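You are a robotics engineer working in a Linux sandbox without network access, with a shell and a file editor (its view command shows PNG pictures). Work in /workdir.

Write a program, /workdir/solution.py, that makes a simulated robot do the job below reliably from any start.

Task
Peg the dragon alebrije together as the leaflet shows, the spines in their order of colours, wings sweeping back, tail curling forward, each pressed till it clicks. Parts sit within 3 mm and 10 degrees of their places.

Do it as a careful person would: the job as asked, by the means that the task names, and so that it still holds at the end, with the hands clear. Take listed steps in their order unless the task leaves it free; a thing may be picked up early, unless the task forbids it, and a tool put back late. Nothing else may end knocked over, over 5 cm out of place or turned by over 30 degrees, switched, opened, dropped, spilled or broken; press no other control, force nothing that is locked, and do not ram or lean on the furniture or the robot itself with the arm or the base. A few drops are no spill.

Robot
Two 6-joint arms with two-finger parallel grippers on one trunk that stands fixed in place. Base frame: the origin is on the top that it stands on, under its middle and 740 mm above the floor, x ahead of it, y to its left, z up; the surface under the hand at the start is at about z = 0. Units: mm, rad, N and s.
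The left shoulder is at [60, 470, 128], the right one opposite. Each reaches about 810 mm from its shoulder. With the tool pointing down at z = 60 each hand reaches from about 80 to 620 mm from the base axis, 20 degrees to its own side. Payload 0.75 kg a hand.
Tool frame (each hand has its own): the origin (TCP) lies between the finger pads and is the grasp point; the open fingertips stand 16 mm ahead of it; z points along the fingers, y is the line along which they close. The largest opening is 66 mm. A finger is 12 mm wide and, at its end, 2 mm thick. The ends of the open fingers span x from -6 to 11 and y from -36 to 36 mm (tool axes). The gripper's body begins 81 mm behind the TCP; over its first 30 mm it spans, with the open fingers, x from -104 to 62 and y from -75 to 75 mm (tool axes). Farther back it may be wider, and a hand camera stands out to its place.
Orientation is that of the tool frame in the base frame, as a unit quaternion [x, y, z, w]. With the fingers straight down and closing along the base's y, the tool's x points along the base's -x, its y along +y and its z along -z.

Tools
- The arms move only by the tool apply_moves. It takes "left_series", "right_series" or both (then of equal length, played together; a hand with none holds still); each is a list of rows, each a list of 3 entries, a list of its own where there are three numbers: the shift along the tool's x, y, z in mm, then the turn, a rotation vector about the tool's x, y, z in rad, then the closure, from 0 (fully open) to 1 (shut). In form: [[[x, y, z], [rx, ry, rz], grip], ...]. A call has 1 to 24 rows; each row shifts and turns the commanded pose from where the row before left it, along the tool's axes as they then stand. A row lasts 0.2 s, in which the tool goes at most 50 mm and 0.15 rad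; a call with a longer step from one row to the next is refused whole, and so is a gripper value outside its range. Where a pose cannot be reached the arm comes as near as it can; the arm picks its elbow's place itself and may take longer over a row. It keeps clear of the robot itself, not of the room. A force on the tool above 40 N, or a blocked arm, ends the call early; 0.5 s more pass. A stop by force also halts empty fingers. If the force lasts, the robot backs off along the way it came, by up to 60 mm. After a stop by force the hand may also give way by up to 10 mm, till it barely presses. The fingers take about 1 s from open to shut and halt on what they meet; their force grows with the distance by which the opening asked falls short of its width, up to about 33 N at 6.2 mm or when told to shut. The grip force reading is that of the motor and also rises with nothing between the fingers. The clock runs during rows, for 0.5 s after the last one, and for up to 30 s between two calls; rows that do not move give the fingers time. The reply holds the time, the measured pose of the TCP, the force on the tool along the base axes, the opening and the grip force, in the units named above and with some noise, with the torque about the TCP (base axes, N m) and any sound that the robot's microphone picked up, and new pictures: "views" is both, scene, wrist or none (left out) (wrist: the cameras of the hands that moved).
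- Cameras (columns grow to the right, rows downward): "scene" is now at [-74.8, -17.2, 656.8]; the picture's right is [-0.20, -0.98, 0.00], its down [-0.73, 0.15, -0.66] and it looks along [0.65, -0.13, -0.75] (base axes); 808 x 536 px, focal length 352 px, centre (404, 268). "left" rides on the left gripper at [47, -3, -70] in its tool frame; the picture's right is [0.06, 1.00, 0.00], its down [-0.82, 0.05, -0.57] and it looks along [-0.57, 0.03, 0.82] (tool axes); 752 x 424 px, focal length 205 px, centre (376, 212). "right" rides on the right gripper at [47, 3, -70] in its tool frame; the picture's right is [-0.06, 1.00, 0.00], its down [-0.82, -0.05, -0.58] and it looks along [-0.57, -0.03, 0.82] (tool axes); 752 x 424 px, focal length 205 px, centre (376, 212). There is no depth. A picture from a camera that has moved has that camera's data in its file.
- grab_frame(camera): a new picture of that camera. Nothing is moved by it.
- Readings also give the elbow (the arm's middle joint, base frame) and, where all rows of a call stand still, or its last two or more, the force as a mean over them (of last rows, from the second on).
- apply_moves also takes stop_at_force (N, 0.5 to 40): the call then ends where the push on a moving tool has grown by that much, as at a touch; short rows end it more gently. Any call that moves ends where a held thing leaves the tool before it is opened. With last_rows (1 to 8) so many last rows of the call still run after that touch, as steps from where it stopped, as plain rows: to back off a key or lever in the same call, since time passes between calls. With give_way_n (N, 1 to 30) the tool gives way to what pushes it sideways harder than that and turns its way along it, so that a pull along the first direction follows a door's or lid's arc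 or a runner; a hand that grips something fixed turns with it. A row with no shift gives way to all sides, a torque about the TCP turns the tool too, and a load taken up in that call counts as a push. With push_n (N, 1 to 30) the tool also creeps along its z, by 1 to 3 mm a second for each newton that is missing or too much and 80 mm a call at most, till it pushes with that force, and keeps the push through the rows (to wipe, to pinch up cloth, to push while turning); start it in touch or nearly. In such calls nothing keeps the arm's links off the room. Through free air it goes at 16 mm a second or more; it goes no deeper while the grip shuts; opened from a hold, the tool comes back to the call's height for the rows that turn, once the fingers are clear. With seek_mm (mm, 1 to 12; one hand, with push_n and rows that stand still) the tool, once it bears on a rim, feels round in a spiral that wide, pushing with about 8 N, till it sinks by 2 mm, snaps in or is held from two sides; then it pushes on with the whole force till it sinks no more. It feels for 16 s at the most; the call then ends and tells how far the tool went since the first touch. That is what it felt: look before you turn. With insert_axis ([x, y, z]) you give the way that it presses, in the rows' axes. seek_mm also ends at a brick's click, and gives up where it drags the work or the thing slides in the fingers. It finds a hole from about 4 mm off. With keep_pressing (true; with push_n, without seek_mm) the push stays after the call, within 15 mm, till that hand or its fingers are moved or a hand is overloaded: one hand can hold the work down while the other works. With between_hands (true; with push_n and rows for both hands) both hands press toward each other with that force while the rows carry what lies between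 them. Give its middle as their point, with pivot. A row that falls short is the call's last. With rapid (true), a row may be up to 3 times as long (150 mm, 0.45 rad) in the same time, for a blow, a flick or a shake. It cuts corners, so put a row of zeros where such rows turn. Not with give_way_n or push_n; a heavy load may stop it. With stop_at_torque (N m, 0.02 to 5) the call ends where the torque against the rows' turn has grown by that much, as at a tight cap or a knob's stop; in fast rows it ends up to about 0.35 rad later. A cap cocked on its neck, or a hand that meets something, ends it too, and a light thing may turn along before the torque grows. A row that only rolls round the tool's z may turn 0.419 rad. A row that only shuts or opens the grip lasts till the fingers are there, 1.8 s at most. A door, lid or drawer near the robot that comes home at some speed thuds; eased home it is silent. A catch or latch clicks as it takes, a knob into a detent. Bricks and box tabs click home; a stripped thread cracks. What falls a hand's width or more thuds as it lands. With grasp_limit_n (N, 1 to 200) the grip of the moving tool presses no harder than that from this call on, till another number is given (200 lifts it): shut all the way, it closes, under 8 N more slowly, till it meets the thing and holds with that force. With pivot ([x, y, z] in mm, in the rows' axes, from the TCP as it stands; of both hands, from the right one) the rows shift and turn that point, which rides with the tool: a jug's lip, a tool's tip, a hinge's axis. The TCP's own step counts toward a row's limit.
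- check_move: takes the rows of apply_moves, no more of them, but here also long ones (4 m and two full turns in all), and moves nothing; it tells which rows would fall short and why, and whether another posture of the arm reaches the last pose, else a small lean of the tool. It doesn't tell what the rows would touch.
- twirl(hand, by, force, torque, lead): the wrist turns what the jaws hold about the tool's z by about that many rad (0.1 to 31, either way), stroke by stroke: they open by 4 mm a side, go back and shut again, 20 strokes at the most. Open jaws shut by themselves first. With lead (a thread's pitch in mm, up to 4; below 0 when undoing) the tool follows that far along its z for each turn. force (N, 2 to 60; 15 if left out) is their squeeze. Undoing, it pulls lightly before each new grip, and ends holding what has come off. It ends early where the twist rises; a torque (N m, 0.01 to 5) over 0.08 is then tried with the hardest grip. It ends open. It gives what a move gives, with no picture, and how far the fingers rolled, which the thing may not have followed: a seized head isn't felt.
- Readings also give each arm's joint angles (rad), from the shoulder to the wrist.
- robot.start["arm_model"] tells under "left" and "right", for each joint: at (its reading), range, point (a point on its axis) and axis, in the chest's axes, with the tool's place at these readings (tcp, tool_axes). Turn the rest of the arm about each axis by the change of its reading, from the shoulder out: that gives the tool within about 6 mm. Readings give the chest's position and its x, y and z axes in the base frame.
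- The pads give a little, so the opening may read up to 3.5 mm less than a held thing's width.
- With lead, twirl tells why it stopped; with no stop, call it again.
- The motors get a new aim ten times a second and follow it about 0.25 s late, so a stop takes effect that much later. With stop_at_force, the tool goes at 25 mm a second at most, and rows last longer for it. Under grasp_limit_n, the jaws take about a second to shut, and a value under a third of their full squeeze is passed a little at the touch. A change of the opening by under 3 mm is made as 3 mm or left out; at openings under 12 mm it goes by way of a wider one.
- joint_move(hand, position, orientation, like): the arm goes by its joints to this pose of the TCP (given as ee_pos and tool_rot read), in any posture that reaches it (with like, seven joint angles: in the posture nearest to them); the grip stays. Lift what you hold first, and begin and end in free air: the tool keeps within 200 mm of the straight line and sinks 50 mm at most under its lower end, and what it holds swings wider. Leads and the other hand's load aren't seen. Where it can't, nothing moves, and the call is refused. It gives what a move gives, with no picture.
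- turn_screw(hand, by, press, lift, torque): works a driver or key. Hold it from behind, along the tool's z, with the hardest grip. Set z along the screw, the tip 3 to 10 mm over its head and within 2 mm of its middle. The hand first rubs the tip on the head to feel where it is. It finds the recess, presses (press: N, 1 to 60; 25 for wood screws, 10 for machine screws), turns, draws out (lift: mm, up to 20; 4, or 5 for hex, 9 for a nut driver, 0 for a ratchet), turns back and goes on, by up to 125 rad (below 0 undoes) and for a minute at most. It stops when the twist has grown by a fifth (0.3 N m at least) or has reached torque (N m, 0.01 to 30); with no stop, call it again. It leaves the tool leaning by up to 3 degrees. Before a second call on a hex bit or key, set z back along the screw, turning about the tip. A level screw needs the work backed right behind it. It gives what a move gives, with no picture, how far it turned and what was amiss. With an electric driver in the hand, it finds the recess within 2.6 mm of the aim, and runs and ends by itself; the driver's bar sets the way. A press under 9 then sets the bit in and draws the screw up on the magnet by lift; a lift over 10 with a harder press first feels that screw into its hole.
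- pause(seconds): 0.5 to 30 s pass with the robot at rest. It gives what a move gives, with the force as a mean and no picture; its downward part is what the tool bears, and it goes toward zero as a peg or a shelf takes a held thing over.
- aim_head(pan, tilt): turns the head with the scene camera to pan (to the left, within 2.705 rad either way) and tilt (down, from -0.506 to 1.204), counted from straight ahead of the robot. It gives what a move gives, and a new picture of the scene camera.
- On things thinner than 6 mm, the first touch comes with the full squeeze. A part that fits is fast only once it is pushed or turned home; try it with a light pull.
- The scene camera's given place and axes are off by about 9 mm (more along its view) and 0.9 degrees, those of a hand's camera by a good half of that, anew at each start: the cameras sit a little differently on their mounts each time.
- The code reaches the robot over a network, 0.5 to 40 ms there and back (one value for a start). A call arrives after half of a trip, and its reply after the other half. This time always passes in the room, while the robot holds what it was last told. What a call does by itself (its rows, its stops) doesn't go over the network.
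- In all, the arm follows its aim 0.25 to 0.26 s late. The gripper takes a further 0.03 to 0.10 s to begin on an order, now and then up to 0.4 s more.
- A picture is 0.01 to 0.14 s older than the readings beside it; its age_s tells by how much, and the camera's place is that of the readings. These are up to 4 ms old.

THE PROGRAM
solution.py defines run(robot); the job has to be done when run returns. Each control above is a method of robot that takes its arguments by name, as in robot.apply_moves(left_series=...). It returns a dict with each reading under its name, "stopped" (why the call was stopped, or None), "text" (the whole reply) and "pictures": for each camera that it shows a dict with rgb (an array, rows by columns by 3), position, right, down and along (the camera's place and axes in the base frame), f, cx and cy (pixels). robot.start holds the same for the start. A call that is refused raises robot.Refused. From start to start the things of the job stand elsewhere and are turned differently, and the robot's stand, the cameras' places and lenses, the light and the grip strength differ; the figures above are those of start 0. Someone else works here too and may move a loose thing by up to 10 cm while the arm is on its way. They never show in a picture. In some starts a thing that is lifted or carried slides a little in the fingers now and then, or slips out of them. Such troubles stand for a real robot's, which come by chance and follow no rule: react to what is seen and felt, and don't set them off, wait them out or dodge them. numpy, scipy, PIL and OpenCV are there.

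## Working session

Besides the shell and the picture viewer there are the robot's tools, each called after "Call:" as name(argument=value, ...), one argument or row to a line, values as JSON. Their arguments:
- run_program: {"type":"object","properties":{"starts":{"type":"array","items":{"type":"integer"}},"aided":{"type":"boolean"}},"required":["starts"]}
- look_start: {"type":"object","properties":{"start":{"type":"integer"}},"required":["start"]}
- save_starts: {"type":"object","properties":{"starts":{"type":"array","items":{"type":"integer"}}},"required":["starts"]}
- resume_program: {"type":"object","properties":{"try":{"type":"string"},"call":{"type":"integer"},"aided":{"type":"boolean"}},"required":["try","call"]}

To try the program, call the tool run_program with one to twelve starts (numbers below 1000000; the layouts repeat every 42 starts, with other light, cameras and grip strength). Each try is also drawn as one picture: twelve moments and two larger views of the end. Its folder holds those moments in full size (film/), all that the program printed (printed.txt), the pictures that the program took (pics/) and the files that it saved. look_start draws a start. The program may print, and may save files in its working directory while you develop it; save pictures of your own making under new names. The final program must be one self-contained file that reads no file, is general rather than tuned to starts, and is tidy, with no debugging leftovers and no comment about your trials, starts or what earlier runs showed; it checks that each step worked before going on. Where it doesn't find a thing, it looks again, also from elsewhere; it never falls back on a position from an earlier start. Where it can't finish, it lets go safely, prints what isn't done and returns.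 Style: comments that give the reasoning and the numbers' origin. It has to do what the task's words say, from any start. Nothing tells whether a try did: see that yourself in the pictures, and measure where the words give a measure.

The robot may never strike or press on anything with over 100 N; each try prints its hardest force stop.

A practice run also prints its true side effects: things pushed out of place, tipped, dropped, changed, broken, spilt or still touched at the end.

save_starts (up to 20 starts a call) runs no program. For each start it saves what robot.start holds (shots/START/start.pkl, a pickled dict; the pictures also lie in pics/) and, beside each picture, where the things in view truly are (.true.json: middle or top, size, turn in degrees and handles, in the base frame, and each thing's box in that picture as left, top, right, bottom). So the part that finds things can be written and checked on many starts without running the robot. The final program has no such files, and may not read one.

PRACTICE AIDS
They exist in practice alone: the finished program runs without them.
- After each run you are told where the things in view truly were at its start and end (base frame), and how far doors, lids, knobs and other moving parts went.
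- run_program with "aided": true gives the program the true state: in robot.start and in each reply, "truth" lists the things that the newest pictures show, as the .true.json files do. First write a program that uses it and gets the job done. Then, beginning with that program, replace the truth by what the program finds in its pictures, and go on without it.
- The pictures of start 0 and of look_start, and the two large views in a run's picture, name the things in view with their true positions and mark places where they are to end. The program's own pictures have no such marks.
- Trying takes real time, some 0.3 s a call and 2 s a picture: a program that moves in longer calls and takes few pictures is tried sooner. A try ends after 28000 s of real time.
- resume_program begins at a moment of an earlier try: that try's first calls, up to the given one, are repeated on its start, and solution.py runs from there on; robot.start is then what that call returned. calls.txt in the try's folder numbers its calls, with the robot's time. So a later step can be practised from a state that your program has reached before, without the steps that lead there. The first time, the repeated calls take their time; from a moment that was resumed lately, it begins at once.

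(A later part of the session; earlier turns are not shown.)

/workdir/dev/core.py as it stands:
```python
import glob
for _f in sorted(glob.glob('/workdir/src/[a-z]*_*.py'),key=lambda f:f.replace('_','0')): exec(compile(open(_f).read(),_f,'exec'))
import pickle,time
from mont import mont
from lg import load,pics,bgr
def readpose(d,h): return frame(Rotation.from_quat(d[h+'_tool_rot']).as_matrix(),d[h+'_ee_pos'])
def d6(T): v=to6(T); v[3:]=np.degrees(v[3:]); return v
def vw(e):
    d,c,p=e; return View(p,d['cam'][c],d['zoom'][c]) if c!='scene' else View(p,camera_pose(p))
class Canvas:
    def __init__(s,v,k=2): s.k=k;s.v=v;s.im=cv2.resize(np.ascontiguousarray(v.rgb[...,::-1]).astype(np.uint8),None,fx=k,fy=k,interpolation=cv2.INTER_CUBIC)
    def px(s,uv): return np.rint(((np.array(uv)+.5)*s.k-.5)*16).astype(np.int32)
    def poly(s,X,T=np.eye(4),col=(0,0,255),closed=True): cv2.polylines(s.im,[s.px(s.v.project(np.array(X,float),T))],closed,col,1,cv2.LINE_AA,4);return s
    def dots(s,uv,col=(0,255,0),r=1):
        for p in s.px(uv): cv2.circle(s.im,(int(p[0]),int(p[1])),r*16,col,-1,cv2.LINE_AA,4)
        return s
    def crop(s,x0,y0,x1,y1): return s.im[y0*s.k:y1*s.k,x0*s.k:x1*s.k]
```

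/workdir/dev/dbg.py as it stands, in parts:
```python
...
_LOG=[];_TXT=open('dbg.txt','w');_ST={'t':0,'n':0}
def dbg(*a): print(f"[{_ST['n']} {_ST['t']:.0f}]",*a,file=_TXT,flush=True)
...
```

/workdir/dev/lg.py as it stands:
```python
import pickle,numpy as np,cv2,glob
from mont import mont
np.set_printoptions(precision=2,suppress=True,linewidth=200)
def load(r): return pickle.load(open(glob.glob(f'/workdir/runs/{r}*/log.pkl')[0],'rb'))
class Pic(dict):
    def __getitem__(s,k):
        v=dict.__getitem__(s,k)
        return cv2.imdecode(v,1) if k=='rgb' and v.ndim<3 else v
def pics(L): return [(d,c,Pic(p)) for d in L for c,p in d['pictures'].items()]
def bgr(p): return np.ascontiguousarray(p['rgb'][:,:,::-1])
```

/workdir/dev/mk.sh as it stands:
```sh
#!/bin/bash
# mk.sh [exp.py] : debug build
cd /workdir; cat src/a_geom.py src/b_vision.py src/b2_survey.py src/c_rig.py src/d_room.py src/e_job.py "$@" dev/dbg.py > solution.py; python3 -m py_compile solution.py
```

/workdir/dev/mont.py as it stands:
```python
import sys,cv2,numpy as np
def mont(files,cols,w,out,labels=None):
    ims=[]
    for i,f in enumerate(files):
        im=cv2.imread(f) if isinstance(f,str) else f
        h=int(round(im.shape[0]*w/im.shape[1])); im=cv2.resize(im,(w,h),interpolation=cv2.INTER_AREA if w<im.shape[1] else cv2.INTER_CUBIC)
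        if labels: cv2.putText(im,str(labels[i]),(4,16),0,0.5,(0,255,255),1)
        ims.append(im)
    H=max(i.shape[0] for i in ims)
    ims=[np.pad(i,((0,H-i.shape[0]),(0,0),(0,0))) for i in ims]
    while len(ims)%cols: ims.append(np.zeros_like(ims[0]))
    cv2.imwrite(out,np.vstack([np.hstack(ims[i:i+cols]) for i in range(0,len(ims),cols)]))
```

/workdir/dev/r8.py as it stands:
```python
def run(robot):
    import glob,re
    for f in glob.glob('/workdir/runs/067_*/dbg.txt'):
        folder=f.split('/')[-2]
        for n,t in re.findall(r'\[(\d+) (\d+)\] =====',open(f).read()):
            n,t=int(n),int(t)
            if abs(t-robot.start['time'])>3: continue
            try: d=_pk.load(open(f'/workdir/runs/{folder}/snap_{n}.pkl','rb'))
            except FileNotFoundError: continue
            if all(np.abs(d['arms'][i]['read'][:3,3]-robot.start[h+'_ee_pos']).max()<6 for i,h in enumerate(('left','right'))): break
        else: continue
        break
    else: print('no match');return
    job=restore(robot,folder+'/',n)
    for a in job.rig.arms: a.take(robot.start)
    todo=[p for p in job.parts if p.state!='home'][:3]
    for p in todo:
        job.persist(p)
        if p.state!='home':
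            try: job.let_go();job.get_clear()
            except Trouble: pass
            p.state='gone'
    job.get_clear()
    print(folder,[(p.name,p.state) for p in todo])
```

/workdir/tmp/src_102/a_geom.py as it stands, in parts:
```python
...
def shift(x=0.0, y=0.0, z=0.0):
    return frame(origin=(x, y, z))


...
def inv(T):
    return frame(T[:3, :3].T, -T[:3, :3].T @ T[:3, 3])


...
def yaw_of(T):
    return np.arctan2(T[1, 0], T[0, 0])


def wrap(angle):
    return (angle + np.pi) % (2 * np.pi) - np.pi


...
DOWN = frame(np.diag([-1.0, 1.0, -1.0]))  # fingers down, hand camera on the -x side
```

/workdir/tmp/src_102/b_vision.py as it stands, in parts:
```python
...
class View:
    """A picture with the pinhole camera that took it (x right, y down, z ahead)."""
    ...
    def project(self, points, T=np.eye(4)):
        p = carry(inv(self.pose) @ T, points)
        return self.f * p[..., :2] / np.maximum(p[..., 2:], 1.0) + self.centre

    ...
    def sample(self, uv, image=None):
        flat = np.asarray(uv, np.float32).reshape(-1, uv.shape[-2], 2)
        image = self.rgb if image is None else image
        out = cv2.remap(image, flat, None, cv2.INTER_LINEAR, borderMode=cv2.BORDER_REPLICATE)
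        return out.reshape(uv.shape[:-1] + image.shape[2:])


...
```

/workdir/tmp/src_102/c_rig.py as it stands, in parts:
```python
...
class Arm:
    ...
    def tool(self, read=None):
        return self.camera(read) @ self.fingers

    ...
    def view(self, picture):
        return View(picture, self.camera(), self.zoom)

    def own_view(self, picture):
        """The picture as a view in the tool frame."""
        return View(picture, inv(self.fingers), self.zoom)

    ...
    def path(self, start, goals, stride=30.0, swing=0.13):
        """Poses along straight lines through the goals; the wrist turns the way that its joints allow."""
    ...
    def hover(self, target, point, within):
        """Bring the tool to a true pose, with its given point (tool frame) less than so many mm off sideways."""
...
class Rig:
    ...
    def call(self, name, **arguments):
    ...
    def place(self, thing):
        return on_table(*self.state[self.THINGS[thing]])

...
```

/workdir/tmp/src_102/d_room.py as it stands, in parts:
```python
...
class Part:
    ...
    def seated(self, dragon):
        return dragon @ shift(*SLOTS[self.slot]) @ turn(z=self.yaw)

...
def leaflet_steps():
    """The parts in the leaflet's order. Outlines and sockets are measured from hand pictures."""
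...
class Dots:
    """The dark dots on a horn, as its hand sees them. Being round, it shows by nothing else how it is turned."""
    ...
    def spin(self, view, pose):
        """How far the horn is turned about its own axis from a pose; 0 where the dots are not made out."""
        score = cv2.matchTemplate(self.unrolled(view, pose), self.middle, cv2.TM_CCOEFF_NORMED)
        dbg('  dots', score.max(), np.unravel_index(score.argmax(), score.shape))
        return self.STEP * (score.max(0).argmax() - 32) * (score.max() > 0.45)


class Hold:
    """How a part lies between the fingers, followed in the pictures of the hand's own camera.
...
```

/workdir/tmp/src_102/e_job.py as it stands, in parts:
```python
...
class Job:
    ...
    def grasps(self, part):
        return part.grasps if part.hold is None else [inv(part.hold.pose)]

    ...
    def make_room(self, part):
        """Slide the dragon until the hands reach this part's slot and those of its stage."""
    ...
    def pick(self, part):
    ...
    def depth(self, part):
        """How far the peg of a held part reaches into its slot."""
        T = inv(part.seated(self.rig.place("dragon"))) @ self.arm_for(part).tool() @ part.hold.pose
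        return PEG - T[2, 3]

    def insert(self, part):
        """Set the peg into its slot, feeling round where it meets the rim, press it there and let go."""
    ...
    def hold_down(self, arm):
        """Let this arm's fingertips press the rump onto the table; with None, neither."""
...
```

View /workdir/tmp/m.png

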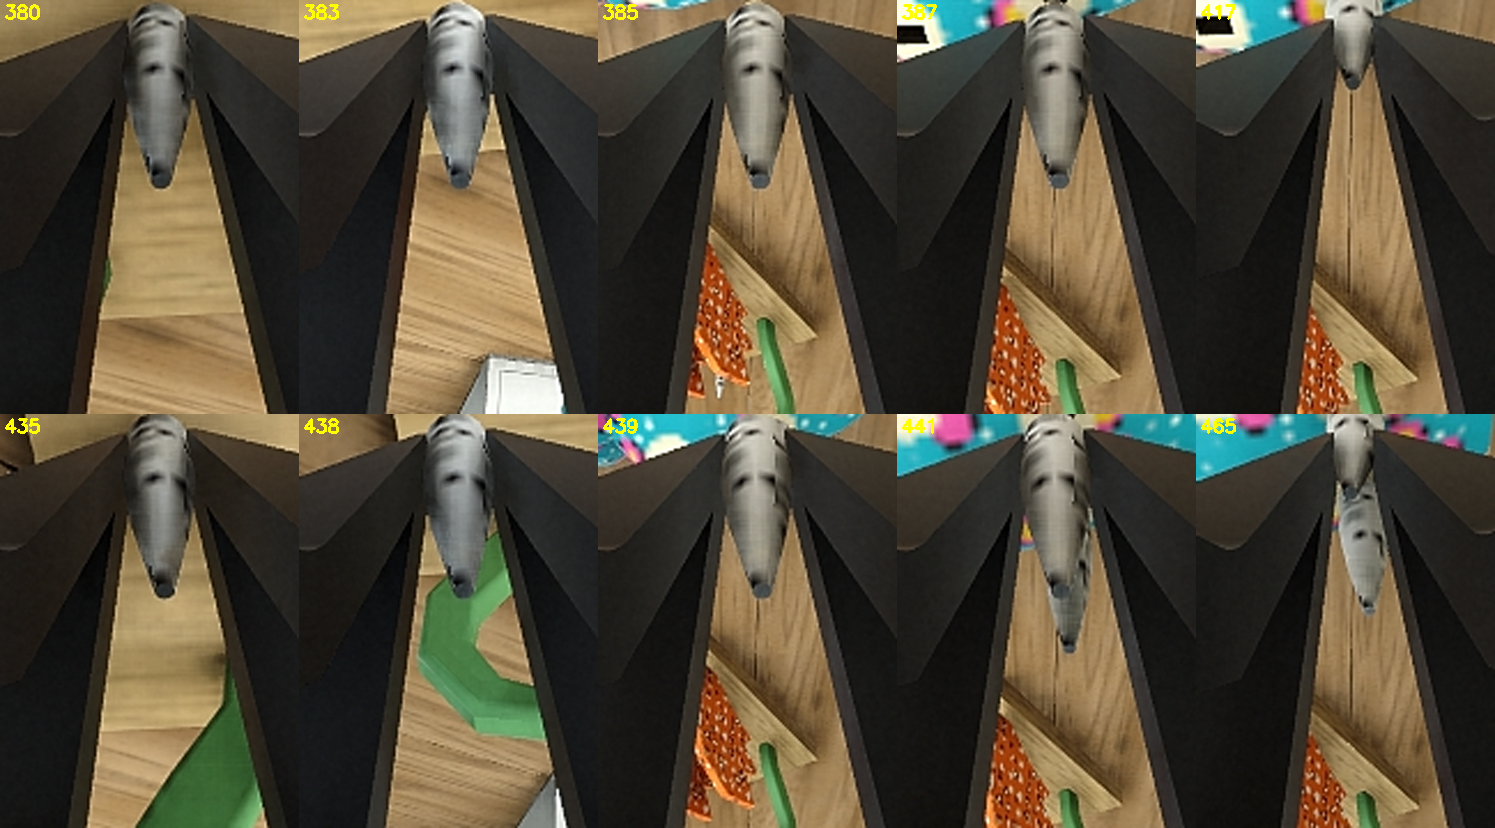

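```bash
cd /workdir && grep "===== horn" runs/067_*/dbg.txt | sed 's/runs.067_start//;s/.dbg.txt//' | tr '\n' ';'; echo; sed -n 1,48p dev/dbg.py; cat > dev/x9.py <<'P'
def _yaw(job):
    a=job.right
    hs=[t for t in _LOG[-1].get('truth') or [] if 'horn' in t['name'] and np.linalg.norm((t['centre']-a.tool()[:3,3])[:2])<12]
    return (round(np.degrees(wrap(np.radians(hs[0]['yaw'])-yaw_of(job.rig.place('dragon'))))),hs[0]['tilt'],int(hs[0]['centre'][2])) if hs else None
def _mount(self,part):
    arm=self.right
    self.make_room(part);self.hold_down(self.left);self.pick(part)
    def note(tag):
        self.rig.call('grab_frame',camera='right');dbg('   Y',tag,_yaw(self),arm.force.round(1))
    jump,open_to=arm.jump,arm.open_to
    for k in range(5):
        low=lambda: part.hold is None or self.depth(part)>-2
        def j(c):
            jump(c)
            if part.hold is not None and self.depth(part)>-2: note(f'peck {self.depth(part):.1f}')
        def o(w,**kw):
            r=open_to(w,**kw);note(f'open {w}');return r
        arm.jump,arm.open_to=j,o
        rise=arm.rise;arm.rise=lambda h,**kw: None if part.state!='hand' else rise(h,**kw)
        dbg('ROUND',k);self.insert(part);arm.rise=rise
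        g=part.grasps[0];S=lambda z: part.seated(self.rig.place('dragon'))@shift(z=z)@g
        arm.jump(shift(z=(S(2)-arm.tool())[2,3])@arm.command)
        arm.open_to(0,look=True);arm.open_to(26)
        arm.hover(S(26),np.array([2.5,0,16]),0.9)
        arm.open_to(0,look=True);arm.open_to(26)
        arm.hover(S(2),np.zeros(3),0.9)
        pic=arm.open_to(0,look=True)['pictures']['right']
        part.state,part.hold='hand',Hold(part,inv(g),arm.own_view(pic))
        arm.rise(70)
    raise SystemExit
Job.mount=_mount
_persist=Job.persist
def _p(self,part):
    try: _persist(self,part)
    except SystemExit: part.state='home';Job.persist=lambda s,p:setattr(p,'state','home')
Job.persist=_p
P
bash dev/mk.sh dev/r8.py dev/x9.py
```

```text
1008:[306 462] ===== horn board;1008:[354 525] ===== horn board;1009:[319 483] ===== horn board;1009:[368 547] ===== horn board;1010:[294 477] ===== horn board;1010:[342 539] ===== horn board;1041:[280 428] ===== horn board;1041:[325 490] ===== horn board;1042:[303 518] ===== horn board;1042:[389 661] ===== horn board;1043:[313 444] ===== horn board;1043:[359 508] ===== horn board;1044:[298 459] ===== horn board;1044:[348 523] ===== horn board;1045:[306 481] ===== horn board;1045:[363 550] ===== horn board;1046:[248 380] ===== horn board;1046:[346 544] ===== horn board;1047:[307 455] ===== horn board;1047:[356 522] ===== horn board;1048:[268 411] ===== horn board;1048:[342 522] ===== horn board;1049:[279 415] ===== horn board;1049:[410 625] ===== horn board;

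# ---- development aids (not in the final file) ----
import pickle as _pk, traceback as _tb
np.set_printoptions(precision=2,suppress=True,linewidth=220)
_LOG=[];_TXT=open('dbg.txt','w');_ST={'t':0,'n':0}
def dbg(*a): print(f"[{_ST['n']} {_ST['t']:.0f}]",*a,file=_TXT,flush=True)
def d6(T): v=to6(T); v[3:]=np.degrees(v[3:]); return v
_call=Rig.call
def _logged(self,name,**kw):
    rep=_call(self,name,**kw);_ST['t']=rep.get('time',_ST['t']);_ST['n']+=name not in('grab_frame','check_move')
    d={k:v for k,v in rep.items() if k!='pictures'};d.update(call=name,n=_ST['n'],kw={k:v for k,v in kw.items() if 'series' not in k})
    d['pictures']={c:{**p,'rgb':cv2.imencode('.png',np.asarray(p['rgb']))[1]} for c,p in rep.get('pictures',{}).items()}
    d['cam']={a.name:a.camera() for a in self.arms};d['tool']={a.name:a.tool() for a in self.arms};d['zoom']={a.name:a.zoom for a in self.arms};d['state']=self.state.copy();d['cmd0']={a.name:a.command.copy() for a in self.arms};d['rows']={k:v for k,v in kw.items() if 'series' in k}
    _LOG.append(d)
    extra=[l for l in rep['text'].split('\n') if not l.startswith(('time','left_','right_','left j','right j','chest','head','taken','stops so far','hardest','left joints','right joints'))]
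    if extra or rep.get('stopped'): dbg('REPLY',rep.get('stopped'),extra)
    if d['pictures']: dbg('PIC',sum(len(e['pictures']) for e in _LOG)-1,*d['pictures'])
    _ST['rig']=self
    return rep
Rig.call=_logged
_run=run
def run(robot):
    try: _run(robot)
    except Exception: dbg(_tb.format_exc()); print(_tb.format_exc()[-600:])
    finally: _pk.dump(_LOG,open('log.pkl','wb'))
def snapshot(job,tag):
    r=job.rig.robot;job.rig.robot=None
    d={'job':{k:v for k,v in job.__dict__.items() if k not in('rig','left','right','parts','paint','overview','prepare','holder')}|{'holding':job.holder is not None},'rig':{k:v for k,v in job.rig.__dict__.items() if k not in('left','right','arms','robot')},
       'arms':[{k:v for k,v in a.__dict__.items() if k!='rig'} for a in job.rig.arms],'parts':[{k:v for k,v in p.__dict__.items() if k in('state','socket','arm')}|{'hold':p.hold and p.hold.__dict__} for p in job.parts]}
    job.rig.robot=r;_pk.dump(d,open(f'snap_{tag}.pkl','wb'))
    if job.paint is not None and not _ST.get('paint'): _pk.dump(job.paint.__dict__,open('paint.pkl','wb'));_ST['paint']=1
def restore(robot,folder,n):
    import glob;folder=(glob.glob(f'/workdir/runs/{folder}') or glob.glob(f'/workdir/runs/{folder}*'))[0]
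    d=_pk.load(open(f'{folder}/snap_{n}.pkl','rb'));st=robot.start
    class R0: start={**st,'pictures':_pk.load(open('/workdir/shots/0/start.pkl','rb'))['pictures']}
    job=Job(R0);job.rig.robot=robot;job.__dict__.update(d['job']);job.rig.__dict__.update(d['rig'])
    for a,x in zip(job.rig.arms,d['arms']): a.__dict__.update(x)
    for a,x in zip(job.parts,d['parts']):
        a.__dict__.update(x)
        if a.hold: h=Hold.__new__(Hold);h.__dict__.update(a.hold);a.hold=h
    job.holder=job.__dict__.get("holder") or (job.left if job.__dict__.get("holding") else None)
    job.paint=Paint();job.paint.__dict__.update(_pk.load(open(f'{folder}/paint.pkl','rb')));_ST['n']=n
    return job
_mount=Job.mount
def _m(self,part):
    snapshot(self,_ST['n']);return _mount(self,part)
Job.mount=_m
```

Call:
resume_program(
  try="067_start1044",
  call=298,
  aided=true,
)

```text
start 1044: the program ran to its end; ended at 652 s after 237 calls; force stops 0; side effects: dragon horn0 is still touched; picture: runs/103_start1044/film.png
truly, at the start (base frame, mm): dragon body middle [239.0, -75.0, 62.0], turned -4.0 degrees; red spine middle [504.0, 242.0, 28.0], turned -120.0 degrees; orange spine middle [439.0, 251.0, 31.0], turned -120.0 degrees; yellow spine middle [453.0, 156.0, 34.0], turned -120.0 degrees; green spine middle [389.0, 164.0, 35.0], turned -120.0 degrees; blue spine middle [465.0, 294.0, 34.0], turned -120.0 degrees; purple spine middle [478.0, 199.0, 31.0], turned -120.0 degrees; pink spine middle [414.0, 207.0, 28.0], turned -120.0 degrees; white horn middle [270.0, -496.0, 34.0], turned -76.0 degrees; yellow ear middle [246.0, -399.0, 39.0], turned -76.0 degrees; orange wing middle [292.0, -420.0, 56.0], turned -76.0 degrees; white horn middle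 [282.0, -544.0, 34.0], turned -76.0 degrees; yellow ear middle [258.0, -447.0, 39.0], turned -76.0 degrees; orange wing middle [331.0, -411.0, 56.0], turned -76.0 degrees; green tail middle [343.0, -521.0, 63.0], turned -76.0 degrees; leaflet middle [593.0, -156.0, 133.0], turned -83.0 degrees
truly, at the end (base frame, mm): dragon body middle [226.0, 0.0, 62.0], turned 30.0 degrees; red spine middle [193.0, -19.0, 96.0], turned 30.0 degrees; orange spine middle [215.0, -7.0, 101.0], turned 30.0 degrees; yellow spine middle [236.0, 6.0, 104.0], turned 30.0 degrees; green spine middle [257.0, 18.0, 105.0], turned 30.0 degrees; blue spine middle [278.0, 31.0, 103.0], turned 31.0 degrees; purple spine middle [299.0, 43.0, 99.0], turned 31.0 degrees; pink spine middle [320.0, 56.0, 94.0], turned 31.0 degrees; white horn middle [290.0, -465.0, 289.0], turned -62.0 degrees; yellow ear middle [246.0, -399.0, 39.0], turned -76.0 degrees; orange wing middle [293.0, -420.0, 56.0], turned -76.0 degrees; white horn middle [284.0, -544.0, 34.0], turned -76.0 degrees; yellow ear middle [259.0, -447.0, 39.0], turned -76.0 degrees; orange wing middle [332.0, -410.0, 56.0], turned -76.0 degrees; green tail middle [345.0, -520.0, 63.0], turned -76.0 degrees; wing drying board middle [299.0, -462.0, 9.0], turned -76.0 degrees
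067_start1044 [('horn', 'home'), ('horn', 'home'), ('ear', 'home')]
```

```bash
cd /workdir; grep -E " Y |ROUND|TROUBLE" runs/103_start1044/dbg.txt | cut -d']' -f2- | cut -c1-70 | head -80
```

```text
 ROUND 0
    Y peck 3.1 (21, 0, 145) [1.2 0.2 3.9]
    Y peck 5.4 (21, 0, 143) [1.1 0.5 3.9]
    Y peck 7.7 (22, 0, 141) [1.  0.3 4.2]
    Y peck 9.5 (22, 0, 139) [0.9 0.9 3.7]
    Y open 34 (22, 0, 138) [0.6 3.  3.8]
    Y open 0 (23, 0, 138) [-0.8 -3.9 -0.4]
    Y open 26 (23, 0, 138) [-0.5 -4.4 -0.7]
    Y open 0 (23, 1, 138) [1.8 9.4 1.8]
    Y open 26 (23, 0, 138) [ 1.1  5.  -0.4]
    Y open 0 (23, 0, 138) [0.2 0.6 4.3]
    Y peck 8.2 (23, 0, 143) [ 0.5 -2.2 -3.7]
 ROUND 1
    Y peck 4.1 (22, 1, 147) [0.5 0.3 3.5]
    Y peck 5.9 (22, 1, 146) [0.7 0.7 4. ]
    Y peck 8.6 (22, 1, 143) [0.1 0.3 2.7]
    Y peck 10.8 (22, 1, 141) [0.3 0.5 3.5]
    Y open 34 (25, 0, 138) [ 0.2 -2.4  1.6]
    Y open 0 (24, 1, 138) [0.4 0.8 2.3]
    Y open 26 (25, 0, 138) [0.7 1.9 2.6]
    Y open 0 (24, 1, 138) [1.6 9.2 2.1]
    Y open 26 (24, 0, 138) [1.5 7.2 1.4]
    Y open 0 (25, 0, 138) [1.2 4.6 3.5]
    Y peck 6.1 (24, 0, 143) [ 0.4  0.7 -5.2]
 ROUND 2
    Y peck 2.5 (25, 0, 146) [0.  1.8 3.4]
    Y peck 4.7 (25, 0, 144) [0.6 0.4 3.2]
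    Y peck 6.3 (25, 0, 143) [0.8 0.5 3.4]
    Y peck 8.3 (25, 0, 141) [-0.1  0.2  3.4]
    Y peck 10.1 (25, 0, 139) [0.3 1.1 3.8]
    Y open 34 (25, 0, 138) [ 0.3 -1.1  2.6]
    Y open 0 (25, 0, 138) [ 0.1 -0.6  2.9]
    Y open 26 (25, 0, 138) [ 0.  -0.2  2.6]
    Y open 0 (25, 1, 138) [1.7 7.2 2. ]
    Y open 26 (25, 0, 138) [1.9 8.6 1.9]
    Y open 0 (25, 1, 138) [0.8 3.4 0.8]
    Y peck 7.0 (25, 1, 143) [ 0.3  1.7 -4.5]
 ROUND 3
    Y peck 1.6 (25, 0, 149) [ 0.1 -0.1  3.7]
    Y peck 4.1 (25, 0, 146) [-0.3  0.4  3.1]
    Y peck 6.3 (25, 0, 144) [0.3 0.5 4.5]
    Y peck 8.3 (25, 0, 142) [-0.1  0.6  3.6]
    Y peck 10.6 (25, 0, 140) [1.3 0.4 3.1]
    Y open 34 (25, 0, 138) [0.5 2.  3. ]
    Y open 0 (25, 0, 138) [ 0.6 -1.6  0.8]
    Y open 26 (25, 0, 138) [ 0.2 -1.2  1. ]
    Y open 0 (26, 1, 138) [1.6 9.2 1.9]
    Y open 26 (26, 0, 138) [1.2 9.2 2. ]
    Y open 0 (26, 0, 138) [0.7 1.1 4.4]
    Y peck 5.2 (26, 0, 143) [ 1.1 -2.9 -3.3]
 ROUND 4
    Y peck 3.1 (26, 1, 145) [-0.3  1.   3.1]
    Y peck 5.0 (26, 1, 143) [0.6 0.  3.8]
    Y peck 7.7 (26, 1, 141) [0.8 1.  2.8]
    Y peck 8.9 (26, 1, 140) [0.5 0.  3.7]
    Y open 34 (26, 0, 138) [0.3 0.3 3.5]
    Y open 0 (26, 0, 138) [ 0.2 -1.4  2.6]
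    Y open 26 (26, 0, 138) [1.1 2.1 2.3]
    Y open 0 (27, 2, 138) [1.4 9.1 1.6]
    Y open 26 (27, 0, 138) [1.  6.2 0.9]
    Y open 0 (27, 0, 138) [ 0.2 -1.6  3.6]
    Y peck 5.9 (27, 0, 143) [-0.6 -3.6 -4.3]
```

```bash
cd /workdir/dev && cat > hs4.py <<'P'
from core import *
import sys
for g in sys.argv[1:]:
  for f in sorted(glob.glob(f'/workdir/runs/{g}')):
    try: L=pickle.load(open(f+'/log.pkl','rb'))
    except Exception: continue
    out=[];cur=None
    for d in L:
        if 'right' not in d['pictures'] or not d.get('truth'): continue
        w=d.get('right_grip_width',w if 'w' in dir() else 0)
        T=d['tool']['right'];hs=[t for t in d['truth'] if 'horn' in t['name'] and np.linalg.norm(t['centre']-T[:3,3])<45]
        if not hs or w>13.5 or d['call']=='grab_frame': continue
        t=min(hs,key=lambda t:np.linalg.norm((t['centre']-T[:3,3])[:2]))
        if np.linalg.norm((t['centre']-T[:3,3])[:2])>10: continue
        rel=np.degrees(wrap(np.radians(t['yaw'])-yaw_of(T@DOWN)+np.pi/2))
        if T[2,3]<50: cur=[];out.append(cur)
        if cur is not None: cur.append(f"{rel:.0f}"+('c' if w<9.5 else ''))
    print(f.split('/')[-1],' | '.join(' '.join(c[:9]) for c in out))
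P
python3 hs4.py '103_*' '067_*' '047_*' '05[2-9]_*' 2>&1 | cut -c1-130 | head -60
```

```text
103_start1044 0 0 22 22 23 23c 23 23 23
067_start1008 -0 0 -0 1 -0c | -0 0 -0 -0 0c
067_start1009 1 1 1 1 1c | 1 1 1 1 2c
067_start1010 -1 -1 -0 -0 -2c | -1 -0 17 17 24c
067_start1041 0 0 -0 -0 -3c | 1 1 1 1 -8c
067_start1042 0 -0 0 0 -7c | 1 1 2 2 2c
067_start1043 -0 -0 -0 -0 -4c | 0 1 -0 0 0c
067_start1044 1 0 20 20 21c | 1 1 1 1 2c
067_start1045 0 -0 -0 -0 -0c | 0 -0 1 0 -15c
067_start1046 1 1 -0 0 1c | 0 1 1 1 2c
067_start1047 -0 -0 -1 -0 0c | -1 -0 -1 -0 2c
067_start1048 -0 0 1 0 1c | 0 1 1 0 -1c
067_start1049 0 22 25 25 24c 19c | 0 0 -0 -0 -22c
047_start0 -0 -0 0 -0 | 0 0 0 1
047_start1 -1 -0 23 23 | 1 1 0 0
047_start13 -0 -0 -1 -0 | 1 0 0 0
047_start2 -1 -1 -0 -1 | -0 -0 -1 -1
047_start3 -0 -1 -0 -0 | 0 -0 -0 -0
047_start33 1 1 -0 1 | 1 1 1 1
047_start36 0 0 0 0 | 1 1 0 1
047_start4 -0 -0 -0 0 | -0 -0 20 20
047_start40 1 1 1 1 | 1 0 1 0
047_start41 0 -0 -0 -0 | 0 -0 18 17
047_start5 0 -0 -0 1 | 1 1 1 1
047_start6 -0 -0 1 1 | 0 0 0 1
052_start1016 -0 -0 -0 -0 -0 | -0 -0 -0 0 0
052_start1017 0 0 0 0 -0 | -0 -0 -1 -1 -1
052_start1018 1 0 1 1 -0 | 1 1 1 0 1
052_start1019 1 1 1 1 0 | 1 1 1 1 1
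052_start1020 -1 -1 -1 -1 -1 | -0 0 -0 1 -0
052_start1022 1 1 0 1 1 | 0 0 0 -0 1
052_start1023 1 0 0 0 0 | 0 -0 0 0 -0
052_start1024 1 1 1 0 1 | 1 1 0 1 1
052_start1025 1 0 -0 -0 0 | -1 -1 -0 -1 -1
052_start1026 -0 -0 -0 -0 -0 | 0 -0 1 1 1
052_start1027 -0 -0 -0 -0 -0 | 0 0 0 -0 -0
052_start1028 
053_start1028 
054_start1018 1 0 1 0 -1c | 1 0 0 1 1c
055_start1017 -0 -0 0 0 -2c | -1 -1 -1 -1 -1c
056_start1029 -0 -0 0 -0 -10c | -0 -0 -0 0 -10c
056_start1030 1 1 1 1 -7c | 1 0 -0 0 -11c
056_start1031 -1 -0 13 13 13c | -0 -0 -0 -0 -1c
056_start1032 
056_start1033 0 1 0 1 -11c | 1 0 0 1 -11c
056_start1034 -1 -1 -14 -14 -15c | -1 -1 -1 -1 -5c
056_start1035 0 -0 -0 0 -10c | 0 -0 1 1 -8c
056_start1036 0 -0 -1 -0 -1c | 0 -0 0 1 0c
056_start1037 -1 -1 -1 -0 -1c | 1 -0 0 1 2c
056_start1038 -0 -1 -1 -1 2c | 1 -0 0 0 1c
056_start1039 0 0 0 0 1c | 1 1 1 1 0c
056_start1040 1 1 0 1 -7c | 1 0 1 -0 -6c
057_start1029 
058_start1030 
059_start1034 
```

```bash
cd /workdir && python3 - <<'P'
import json,numpy as np,cv2
L=open('runs/102_start1077/calls.txt').read().split('\n')
print(';'.join(l.replace(' s ',' ').replace('apply_moves','A').replace('joint_move','J') for l in L[440:478]))
ims=[]
for run,ns in (('102_start1077',(380,417,435,441,465)),):
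  for n in ns:
    im=cv2.imread(f'runs/{run}/pics/{n}_right.png')[115:235,345:410]
    im=cv2.resize(im,None,fx=4.5,fy=4.5,interpolation=cv2.INTER_CUBIC);cv2.putText(im,str(n),(4,18),0,.6,(0,255,255),2);ims.append(im)
cv2.imwrite('tmp/m.png',np.hstack(ims))
P
```

```text
441 645.7 A;442 646.7 J;443 647.6 J;444 648.4 J;445 649.2 J;446 650.0 J;447 650.8 J;448 651.7 J;449 652.5 J;450 653.3 J;451 654.1 J;452 655.0 J;453 655.8 J;454 656.5 J;455 657.4 J;456 658.1 J;457 658.9 J;458 659.6 J;459 660.4 J;460 661.2 J;461 662.1 A;462 662.9 A;463 663.9 J;464 664.7 J;465 665.6 J;466 666.4 J;467 667.2 J;468 667.9 J;469 669.6 A;470 671.4 A;471 673.1 A;472 674.9 A;473 675.7 J;474 677.0 A;475 677.8 J;476 678.6 J;477 679.9 A;478 681.1 A
```

View /workdir/tmp/m.png

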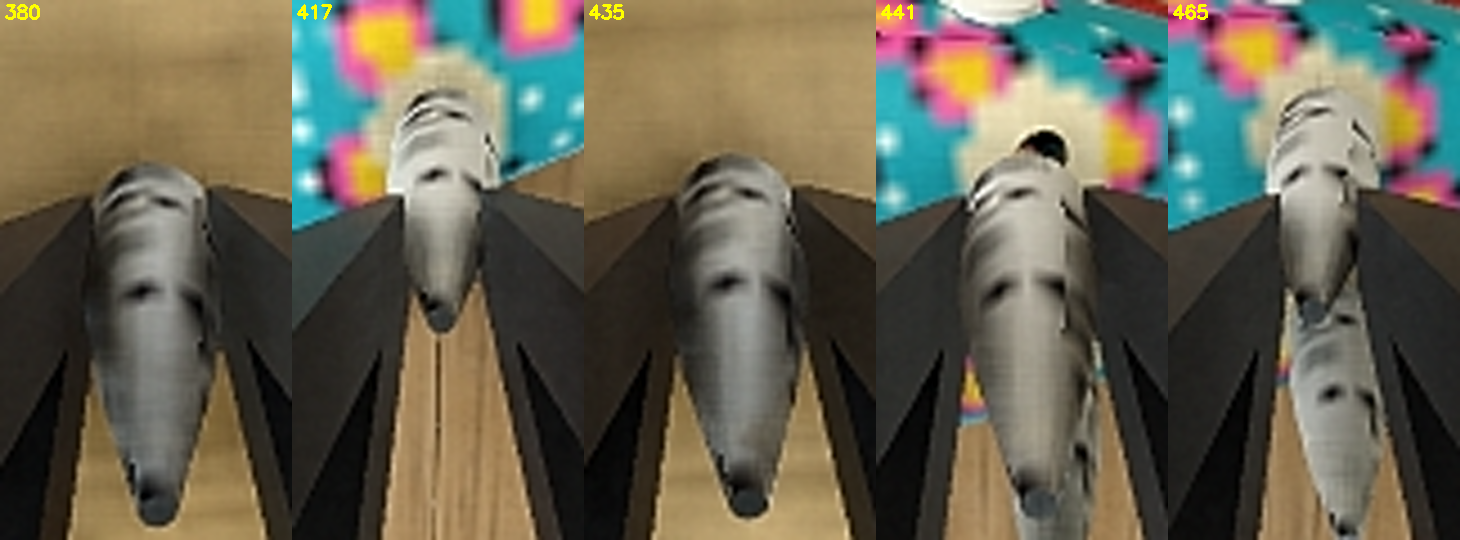

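```bash
cd /workdir/dev && cat > hs5.py <<'P'
from core import *
import sys,os
def eps(f):
    cache=f+'/ep_spin2.pkl'
    if os.path.exists(cache): return pickle.load(open(cache,'rb'))
    E=[];cur=None
    try: L=pickle.load(open(f+'/log.pkl','rb'))
    except Exception: return []
    for d in L:
        if 'right' not in d['pictures'] or not d.get('truth') or d['call']=='grab_frame': continue
        w=d['right_grip_width'];T=d['tool']['right']
        hs=[t for t in d['truth'] if 'horn' in t['name'] and np.linalg.norm(t['centre']-T[:3,3])<45 and np.linalg.norm((t['centre']-T[:3,3])[:2])<10]
        if not hs or w>13.5 or w<4: continue
        rel=np.degrees(wrap(np.radians(hs[0]['yaw'])-yaw_of(T@DOWN)+np.pi/2))
        if T[2,3]<50: cur=[];E.append(cur)
        if cur is not None: cur.append(dict(p=d['pictures']['right'],pose=inv(T)@d['cam']['right'],zoom=d['zoom']['right'],rel=rel,cone=w<9.5,run=f.split('/')[-1]))
    pickle.dump(E,open(cache,'wb'));return E
def V(k): return View({**k['p'],'rgb':cv2.imdecode(k['p']['rgb'],1)},k['pose'],k['zoom'])
part=leaflet_steps()[7]
def data():
    E=[]
    for f in sorted(glob.glob('/workdir/runs/*_start*')):
        n=int(f.split('/')[-1][:3])
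        if n>=49: E+=[e for e in eps(f) if any(k['cone'] for k in e)]
    return E
if __name__=='__main__':
    E=data();S=[]
    for e in E:
        ref=V(e[0]);pose=inv(part.grasps[0]);D=Dots(ref,pose)
        for k in e[1:]:
            if k['cone']: S.append((k['rel']-e[0]['rel'],np.degrees(D.spin(V(k),inv(shift(z=26)@part.grasps[0]))),k['run']))
    S.sort();print(len(E),len(S));print(' '.join(f'{a:.0f}>{b:.0f}' for a,b,_ in S))
    pickle.dump(E,open('/workdir/tmp/spin.pkl','wb'))
P
timeout 550 python3 hs5.py 2>&1 | tail -3 | cut -c1-2500
```

```text
    dbg('  dots', score.max(), np.unravel_index(score.argmax(), score.shape))
    ^^^
NameError: name 'dbg' is not defined
```

```bash
cd /workdir/dev && cat core.py | head -20; sed -i 's/^import sys,os$/import sys,os,builtins;builtins.dbg=lambda *a:None/' hs5.py && timeout 550 python3 hs5.py 2>&1 | tail -3 | cut -c1-2500
```

```text
import glob
for _f in sorted(glob.glob('/workdir/src/[a-z]*_*.py'),key=lambda f:f.replace('_','0')): exec(compile(open(_f).read(),_f,'exec'))
import pickle,time
from mont import mont
from lg import load,pics,bgr
def readpose(d,h): return frame(Rotation.from_quat(d[h+'_tool_rot']).as_matrix(),d[h+'_ee_pos'])
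def d6(T): v=to6(T); v[3:]=np.degrees(v[3:]); return v
def vw(e):
    d,c,p=e; return View(p,d['cam'][c],d['zoom'][c]) if c!='scene' else View(p,camera_pose(p))
class Canvas:
    def __init__(s,v,k=2): s.k=k;s.v=v;s.im=cv2.resize(np.ascontiguousarray(v.rgb[...,::-1]).astype(np.uint8),None,fx=k,fy=k,interpolation=cv2.INTER_CUBIC)
    def px(s,uv): return np.rint(((np.array(uv)+.5)*s.k-.5)*16).astype(np.int32)
    def poly(s,X,T=np.eye(4),col=(0,0,255),closed=True): cv2.polylines(s.im,[s.px(s.v.project(np.array(X,float),T))],closed,col,1,cv2.LINE_AA,4);return s
    def dots(s,uv,col=(0,255,0),r=1):
        for p in s.px(uv): cv2.circle(s.im,(int(p[0]),int(p[1])),r*16,col,-1,cv2.LINE_AA,4)
        return s
    def crop(s,x0,y0,x1,y1): return s.im[y0*s.k:y1*s.k,x0*s.k:x1*s.k]
60 65
-22>-27 -15>-19 -15>-23 -13>-17 -12>-16 -11>-16 -11>-16 -10>-16 -10>-13 -9>-11 -9>-14 -9>-6 -9>-10 -8>-3 -8>-16 -8>-11 -8>-14 -7>-9 -4>-6 -4>-6 -3>0 -3>-11 -2>-6 -2>-4 -2>-7 -1>-4 -1>-4 -1>-4 -1>-6 -0>-3 -0>-1 -0>-1 -0>0 -0>3 -0>4 -0>3 0>-6 0>-1 0>-3 0>1 0>-3 0>-4 0>-3 1>-1 1>4 1>-3 1>-9 1>-3 1>-3 1>3 1>3 2>-3 2>-6 2>-10 14>11 19>-33 21>16 23>21 24>-24 24>27 24>24 24>23 25>23 27>-24 32>-19
```

```bash
cd /workdir/dev && cat > hs6.py <<'P'
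from hs5 import *
E=pickle.load(open('/workdir/tmp/spin.pkl','rb'))
def un(view,pose):
    z,angle=np.meshgrid(np.arange(-2,44,0.4),np.pi+0.025*np.arange(-64,65),indexing='ij')
    r=np.interp(z,(0,15,32,46),(6.7,6.3,4.3,1.2))
    return view.sample(view.project(np.stack([r*np.cos(angle),r*np.sin(angle),z],-1),pose))
ims=[];lab=[]
S=[(k['rel']-e[0]['rel'],e,k) for e in E for k in e[1:] if k['cone']];S.sort(key=lambda s:s[0])
for i in (0,3,20,30,40,55,58,64):
    t,e,k=S[i]
    a=un(V(e[0]),inv(part.grasps[0]));b=un(V(k),inv(shift(z=26)@part.grasps[0]))
    ims.append(np.uint8(np.clip(np.vstack([a*200/np.percentile(a,90),b*200/np.percentile(b,90)])[...,::-1],0,255)));lab.append(round(t))
mont(ims,8,190,'/workdir/tmp/m.png',lab)
P
python3 hs6.py 2>&1 | tail -3
```

```text
(no output)
```

View /workdir/tmp/m.png

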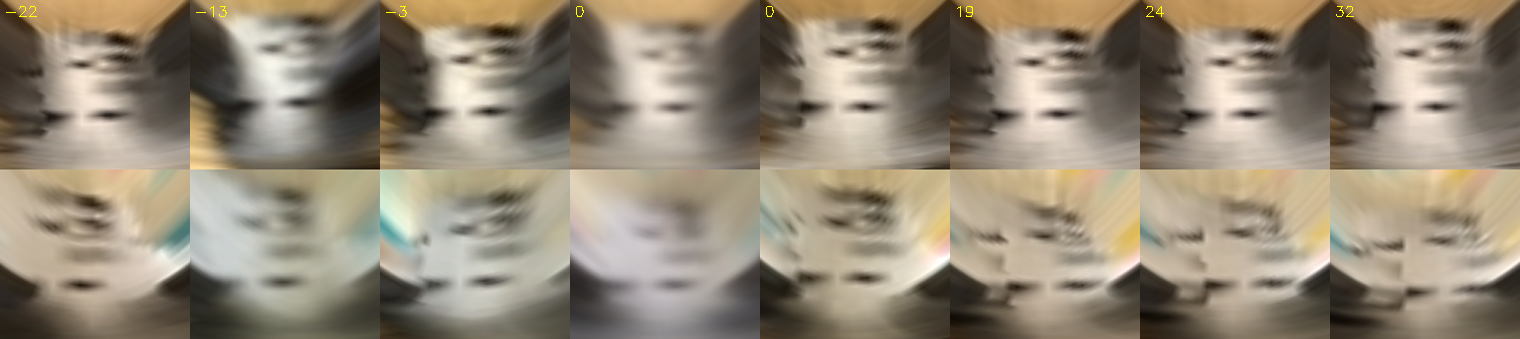

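Call:
resume_program(
  try="067_start1045",
  call=363,
  aided=true,
)

```text
start 1045: the program ran to its end; ended at 750 s after 251 calls; force stops 0; side effects: dragon horn1 is still touched; picture: runs/104_start1045/film.png
truly, at the start (base frame, mm): dragon body middle [276.0, -99.0, 62.0], turned -127.0 degrees; red spine middle [276.0, 280.0, 28.0], turned -53.0 degrees; orange spine middle [243.0, 224.0, 31.0], turned -53.0 degrees; yellow spine middle [336.0, 200.0, 34.0], turned -53.0 degrees; green spine middle [303.0, 144.0, 35.0], turned -53.0 degrees; blue spine middle [213.0, 264.0, 34.0], turned -53.0 degrees; purple spine middle [306.0, 240.0, 31.0], turned -53.0 degrees; pink spine middle [273.0, 184.0, 28.0], turned -53.0 degrees; white horn middle [328.0, -444.0, 34.0], turned -79.0 degrees; yellow ear middle [309.0, -346.0, 39.0], turned -79.0 degrees; orange wing middle [354.0, -370.0, 56.0], turned -79.0 degrees; white horn middle [338.0, -493.0, 34.0], turned -79.0 degrees; yellow ear middle [318.0, -395.0, 39.0], turned -79.0 degrees; orange wing middle [394.0, -362.0, 56.0], turned -79.0 degrees; green tail middle [400.0, -473.0, 63.0], turned -79.0 degrees; spine drying board middle [282.0, 222.0, 9.0], turned -53.0 degrees
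truly, at the end (base frame, mm): dragon body middle [225.0, -5.0, 62.0], turned 12.0 degrees; red spine middle [188.0, -13.0, 96.0], turned 11.0 degrees; orange spine middle [212.0, -8.0, 101.0], turned 11.0 degrees; yellow spine middle [236.0, -3.0, 104.0], turned 11.0 degrees; green spine middle [260.0, 2.0, 105.0], turned 12.0 degrees; blue spine middle [284.0, 7.0, 103.0], turned 12.0 degrees; purple spine middle [308.0, 12.0, 99.0], turned 12.0 degrees; pink spine middle [332.0, 17.0, 94.0], turned 11.0 degrees; white horn middle [103.0, -16.0, 137.0], turned 10.0 degrees; yellow ear middle [309.0, -346.0, 39.0], turned -79.0 degrees; orange wing middle [355.0, -370.0, 56.0], turned -79.0 degrees; white horn middle [290.0, -471.0, 288.0], turned -117.0 degrees; yellow ear middle [319.0, -395.0, 39.0], turned -79.0 degrees; orange wing middle [394.0, -362.0, 56.0], turned -79.0 degrees; green tail middle [401.0, -473.0, 63.0], turned -79.0 degrees; wing drying board middle [358.0, -413.0, 9.0], turned -79.0 degrees
067_start1045 [('horn', 'home'), ('ear', 'home'), ('ear', 'home')]
```

```bash
cd /workdir && grep -E " Y |ROUND|TROUBLE" runs/104_start1045/dbg.txt | cut -d']' -f2- | sed 's/\[.*//; s/ *Y //' | tr '\n' ';' | sed 's/ROUND/\nROUND/g' | cut -c1-600
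```

```text
 
ROUND 0;peck 1.2 (0, 1, 148) ;peck 2.8 (0, 1, 147) ;peck 5.1 (0, 1, 144) ;peck 6.2 (0, 1, 143) ;peck 7.6 (0, 1, 142) ;peck 8.5 (0, 1, 141) ;open 34 (0, 0, 138) ;open 0 (0, 0, 138) ;open 26 (0, 0, 138) ;open 0 (0, 0, 138) ;open 26 (0, 0, 138) ;open 0 (0, 1, 138) ;peck 7.4 (0, 1, 143) ; 
ROUND 1;peck 3.3 (0, 1, 147) ;peck 5.7 (0, 1, 145) ;peck 7.9 (0, 1, 143) ;peck 9.0 (0, 1, 142) ;open 34 (1, 0, 138) ;open 0 (1, 1, 138) ;open 26 (2, 0, 138) ;open 0 (2, 1, 138) ;open 26 (2, 0, 138) ;open 0 (2, 0, 138) ;peck 7.0 (2, 0, 143) ; 
ROUND 2;peck 2.3 (2, 0, 148) ;peck 4.0 (2, 0, 146) ;peck 6.4 (2, 0, 144) ;peck 8.5 (2, 0, 142) ;peck 10.8 (2, 0, 140) ;open 34 (0, 0, 138) ;open 0 (0, 0, 138) ;open 26 (0, 0, 138) ;open 0 (0, 0, 138) ;open 26 (0, 0, 138) ;open 0 (0, 0, 138) ;peck 9.7 (0, 0, 142) ; 
ROUND 3;peck -2.0 (1, 1, 153) ;peck 2.5 (1, 0, 149) ;peck 4.4 (1, 1, 147) ;peck 6.3 (1, 1, 145) ;peck 8.4 (1, 1, 143) ;peck 10.7 (1, 1, 141) ;open 34 (-16, 0, 138) ;open 0 (-16, 1, 138) ;open 26 (-16, 0, 138) ;open 0 (-16, 1, 138) ;open 26 (-16, 0, 138) ;open 0 (-16, 0, 138) ;peck 4.8 (-16, 0, 145) ; 
ROUND 4;peck 2.4 (-16, 0, 147) ;peck 4.2 (-16, 0, 145) ;peck 5.7 (-16, 0, 144) ;peck 7.5 (-16, 0, 142) ;peck 9.0 (-16, 0, 141) ;open 34 (-26, 0, 138) ;open 0 (-26, 1, 138) ;open 26 (-26, 0, 138) ;open 0 (-27, 1, 138) ;open 26 (-27, 0, 138) ;open 0 (-27, 0, 138) ;peck 5.8 (-27, 0, 145) ;
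```

```bash
cd /workdir/dev && cat > hs7.py <<'P'
from hs5 import *
E=[]
for f in sorted(glob.glob('/workdir/runs/*_start*')):
    if int(f.split('/')[-1][:3])>=47: E+=[e for e in eps(f) if e]
pose=inv(part.grasps[0])
x104=[]
for d in pickle.load(open('/workdir/runs/104_start1045/log.pkl','rb')): pass
def un(view,n,z0,z1):
    z,angle=np.meshgrid(np.arange(z0,z1,0.4),np.pi+0.025*np.arange(-n,n+1),indexing='ij')
    r=np.interp(z,(0,15,32,46),(6.7,6.3,4.3,1.2))
    tone=np.log(view.sample(view.project(np.stack([r*np.cos(angle),r*np.sin(angle),z],-1),pose)).sum(2)+30)
    return cv2.morphologyEx(tone,cv2.MORPH_BLACKHAT,np.ones((15,1)))
def A(ref,cur):
    s=cv2.matchTemplate(un(cur,50,0,34),un(ref,50,0,34)[15:-15,32:-32],cv2.TM_CCOEFF_NORMED).max(0);return s,32
def mk(n,half,z1,m,root=False):
    def B(ref,cur):
        a,b=un(ref,n,0,z1),un(cur,n,0,z1)
        if root: a,b=np.sqrt(a),np.sqrt(b)
        k=n-half
        return cv2.matchTemplate(b,a[m:-m,k:-k],cv2.TM_CCOEFF_NORMED).max(0),k
    return B
M={'old':A,'w18z38':mk(50,18,38,12),'w26z38':mk(58,26,38,12),'w26z38r':mk(58,26,38,12,True),'w32z38r':mk(64,32,38,12,True),'w32z40r':mk(64,32,40,15,True)}
R={k:[] for k in M}
for e in E:
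    ref=V(e[0]);ks=[k for k in e[1:] if not k['cone']]
    big=[k for k in ks if abs(k['rel']-e[0]['rel'])>4]
    for k in big[-6:] or ks[-1:]:
        cur=V(k);t=k['rel']-e[0]['rel']
        for n,f in M.items():
          for sign,(a,b) in ((1,(ref,cur)),(-1,(cur,ref)))[:1]:
            s,c=f(a,b);ang=np.degrees(0.025*(np.arange(len(s))-c));near=abs(ang-sign*t)<12
            R[n].append((sign*t,ang[s.argmax()],s[near].max(),s[abs(ang-sign*t)>25].max()))
for n,r in R.items():
    r=np.array(r);err=r[:,1]-r[:,0];ok=abs(err)<12;big=abs(r[:,0])>10
    print(n,len(r),big.sum(),'false',(~ok).sum(),'err %.1f+-%.1f max %.0f'%(err[ok].mean(),err[ok].std(),abs(err[ok]).max()),'gain %.2f'%np.median(r[big&ok,1]/r[big&ok,0]),'score min %.2f'%r[:,2].min(),'margin',np.sort(r[:,2]-r[:,3])[:5].round(2), 'falsemax %.2f'%r[:,3].max())
print(sorted(np.array(R['old'])[:,0].round().astype(int).tolist())[:14])
P
timeout 570 python3 hs7.py 2>&1 | tail -8 | cut -c1-250
```

```text
old 143 44 false 0 err -0.2+-1.1 max 4 gain 0.97 score min 0.61 margin [0.14 0.24 0.25 0.25 0.26] falsemax 0.71
w18z38 143 44 false 0 err -0.2+-1.0 max 4 gain 0.95 score min 0.60 margin [0.12 0.26 0.27 0.29 0.3 ] falsemax 0.71
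w26z38 143 44 false 0 err -0.4+-1.2 max 4 gain 0.92 score min 0.61 margin [0.2  0.23 0.28 0.3  0.3 ] falsemax 0.63
w26z38r 143 44 false 0 err -0.6+-1.5 max 6 gain 0.91 score min 0.62 margin [0.22 0.32 0.33 0.35 0.35] falsemax 0.57
w32z38r 143 44 false 0 err -0.6+-1.5 max 4 gain 0.89 score min 0.64 margin [0.27 0.34 0.36 0.37 0.37] falsemax 0.49
w32z40r 143 44 false 0 err -0.5+-1.4 max 4 gain 0.89 score min 0.63 margin [0.33 0.38 0.38 0.39 0.39] falsemax 0.49
[-27, -27, -24, -23, -22, -22, -19, -17, -17, -17, -17, -17, -17, -14]
```

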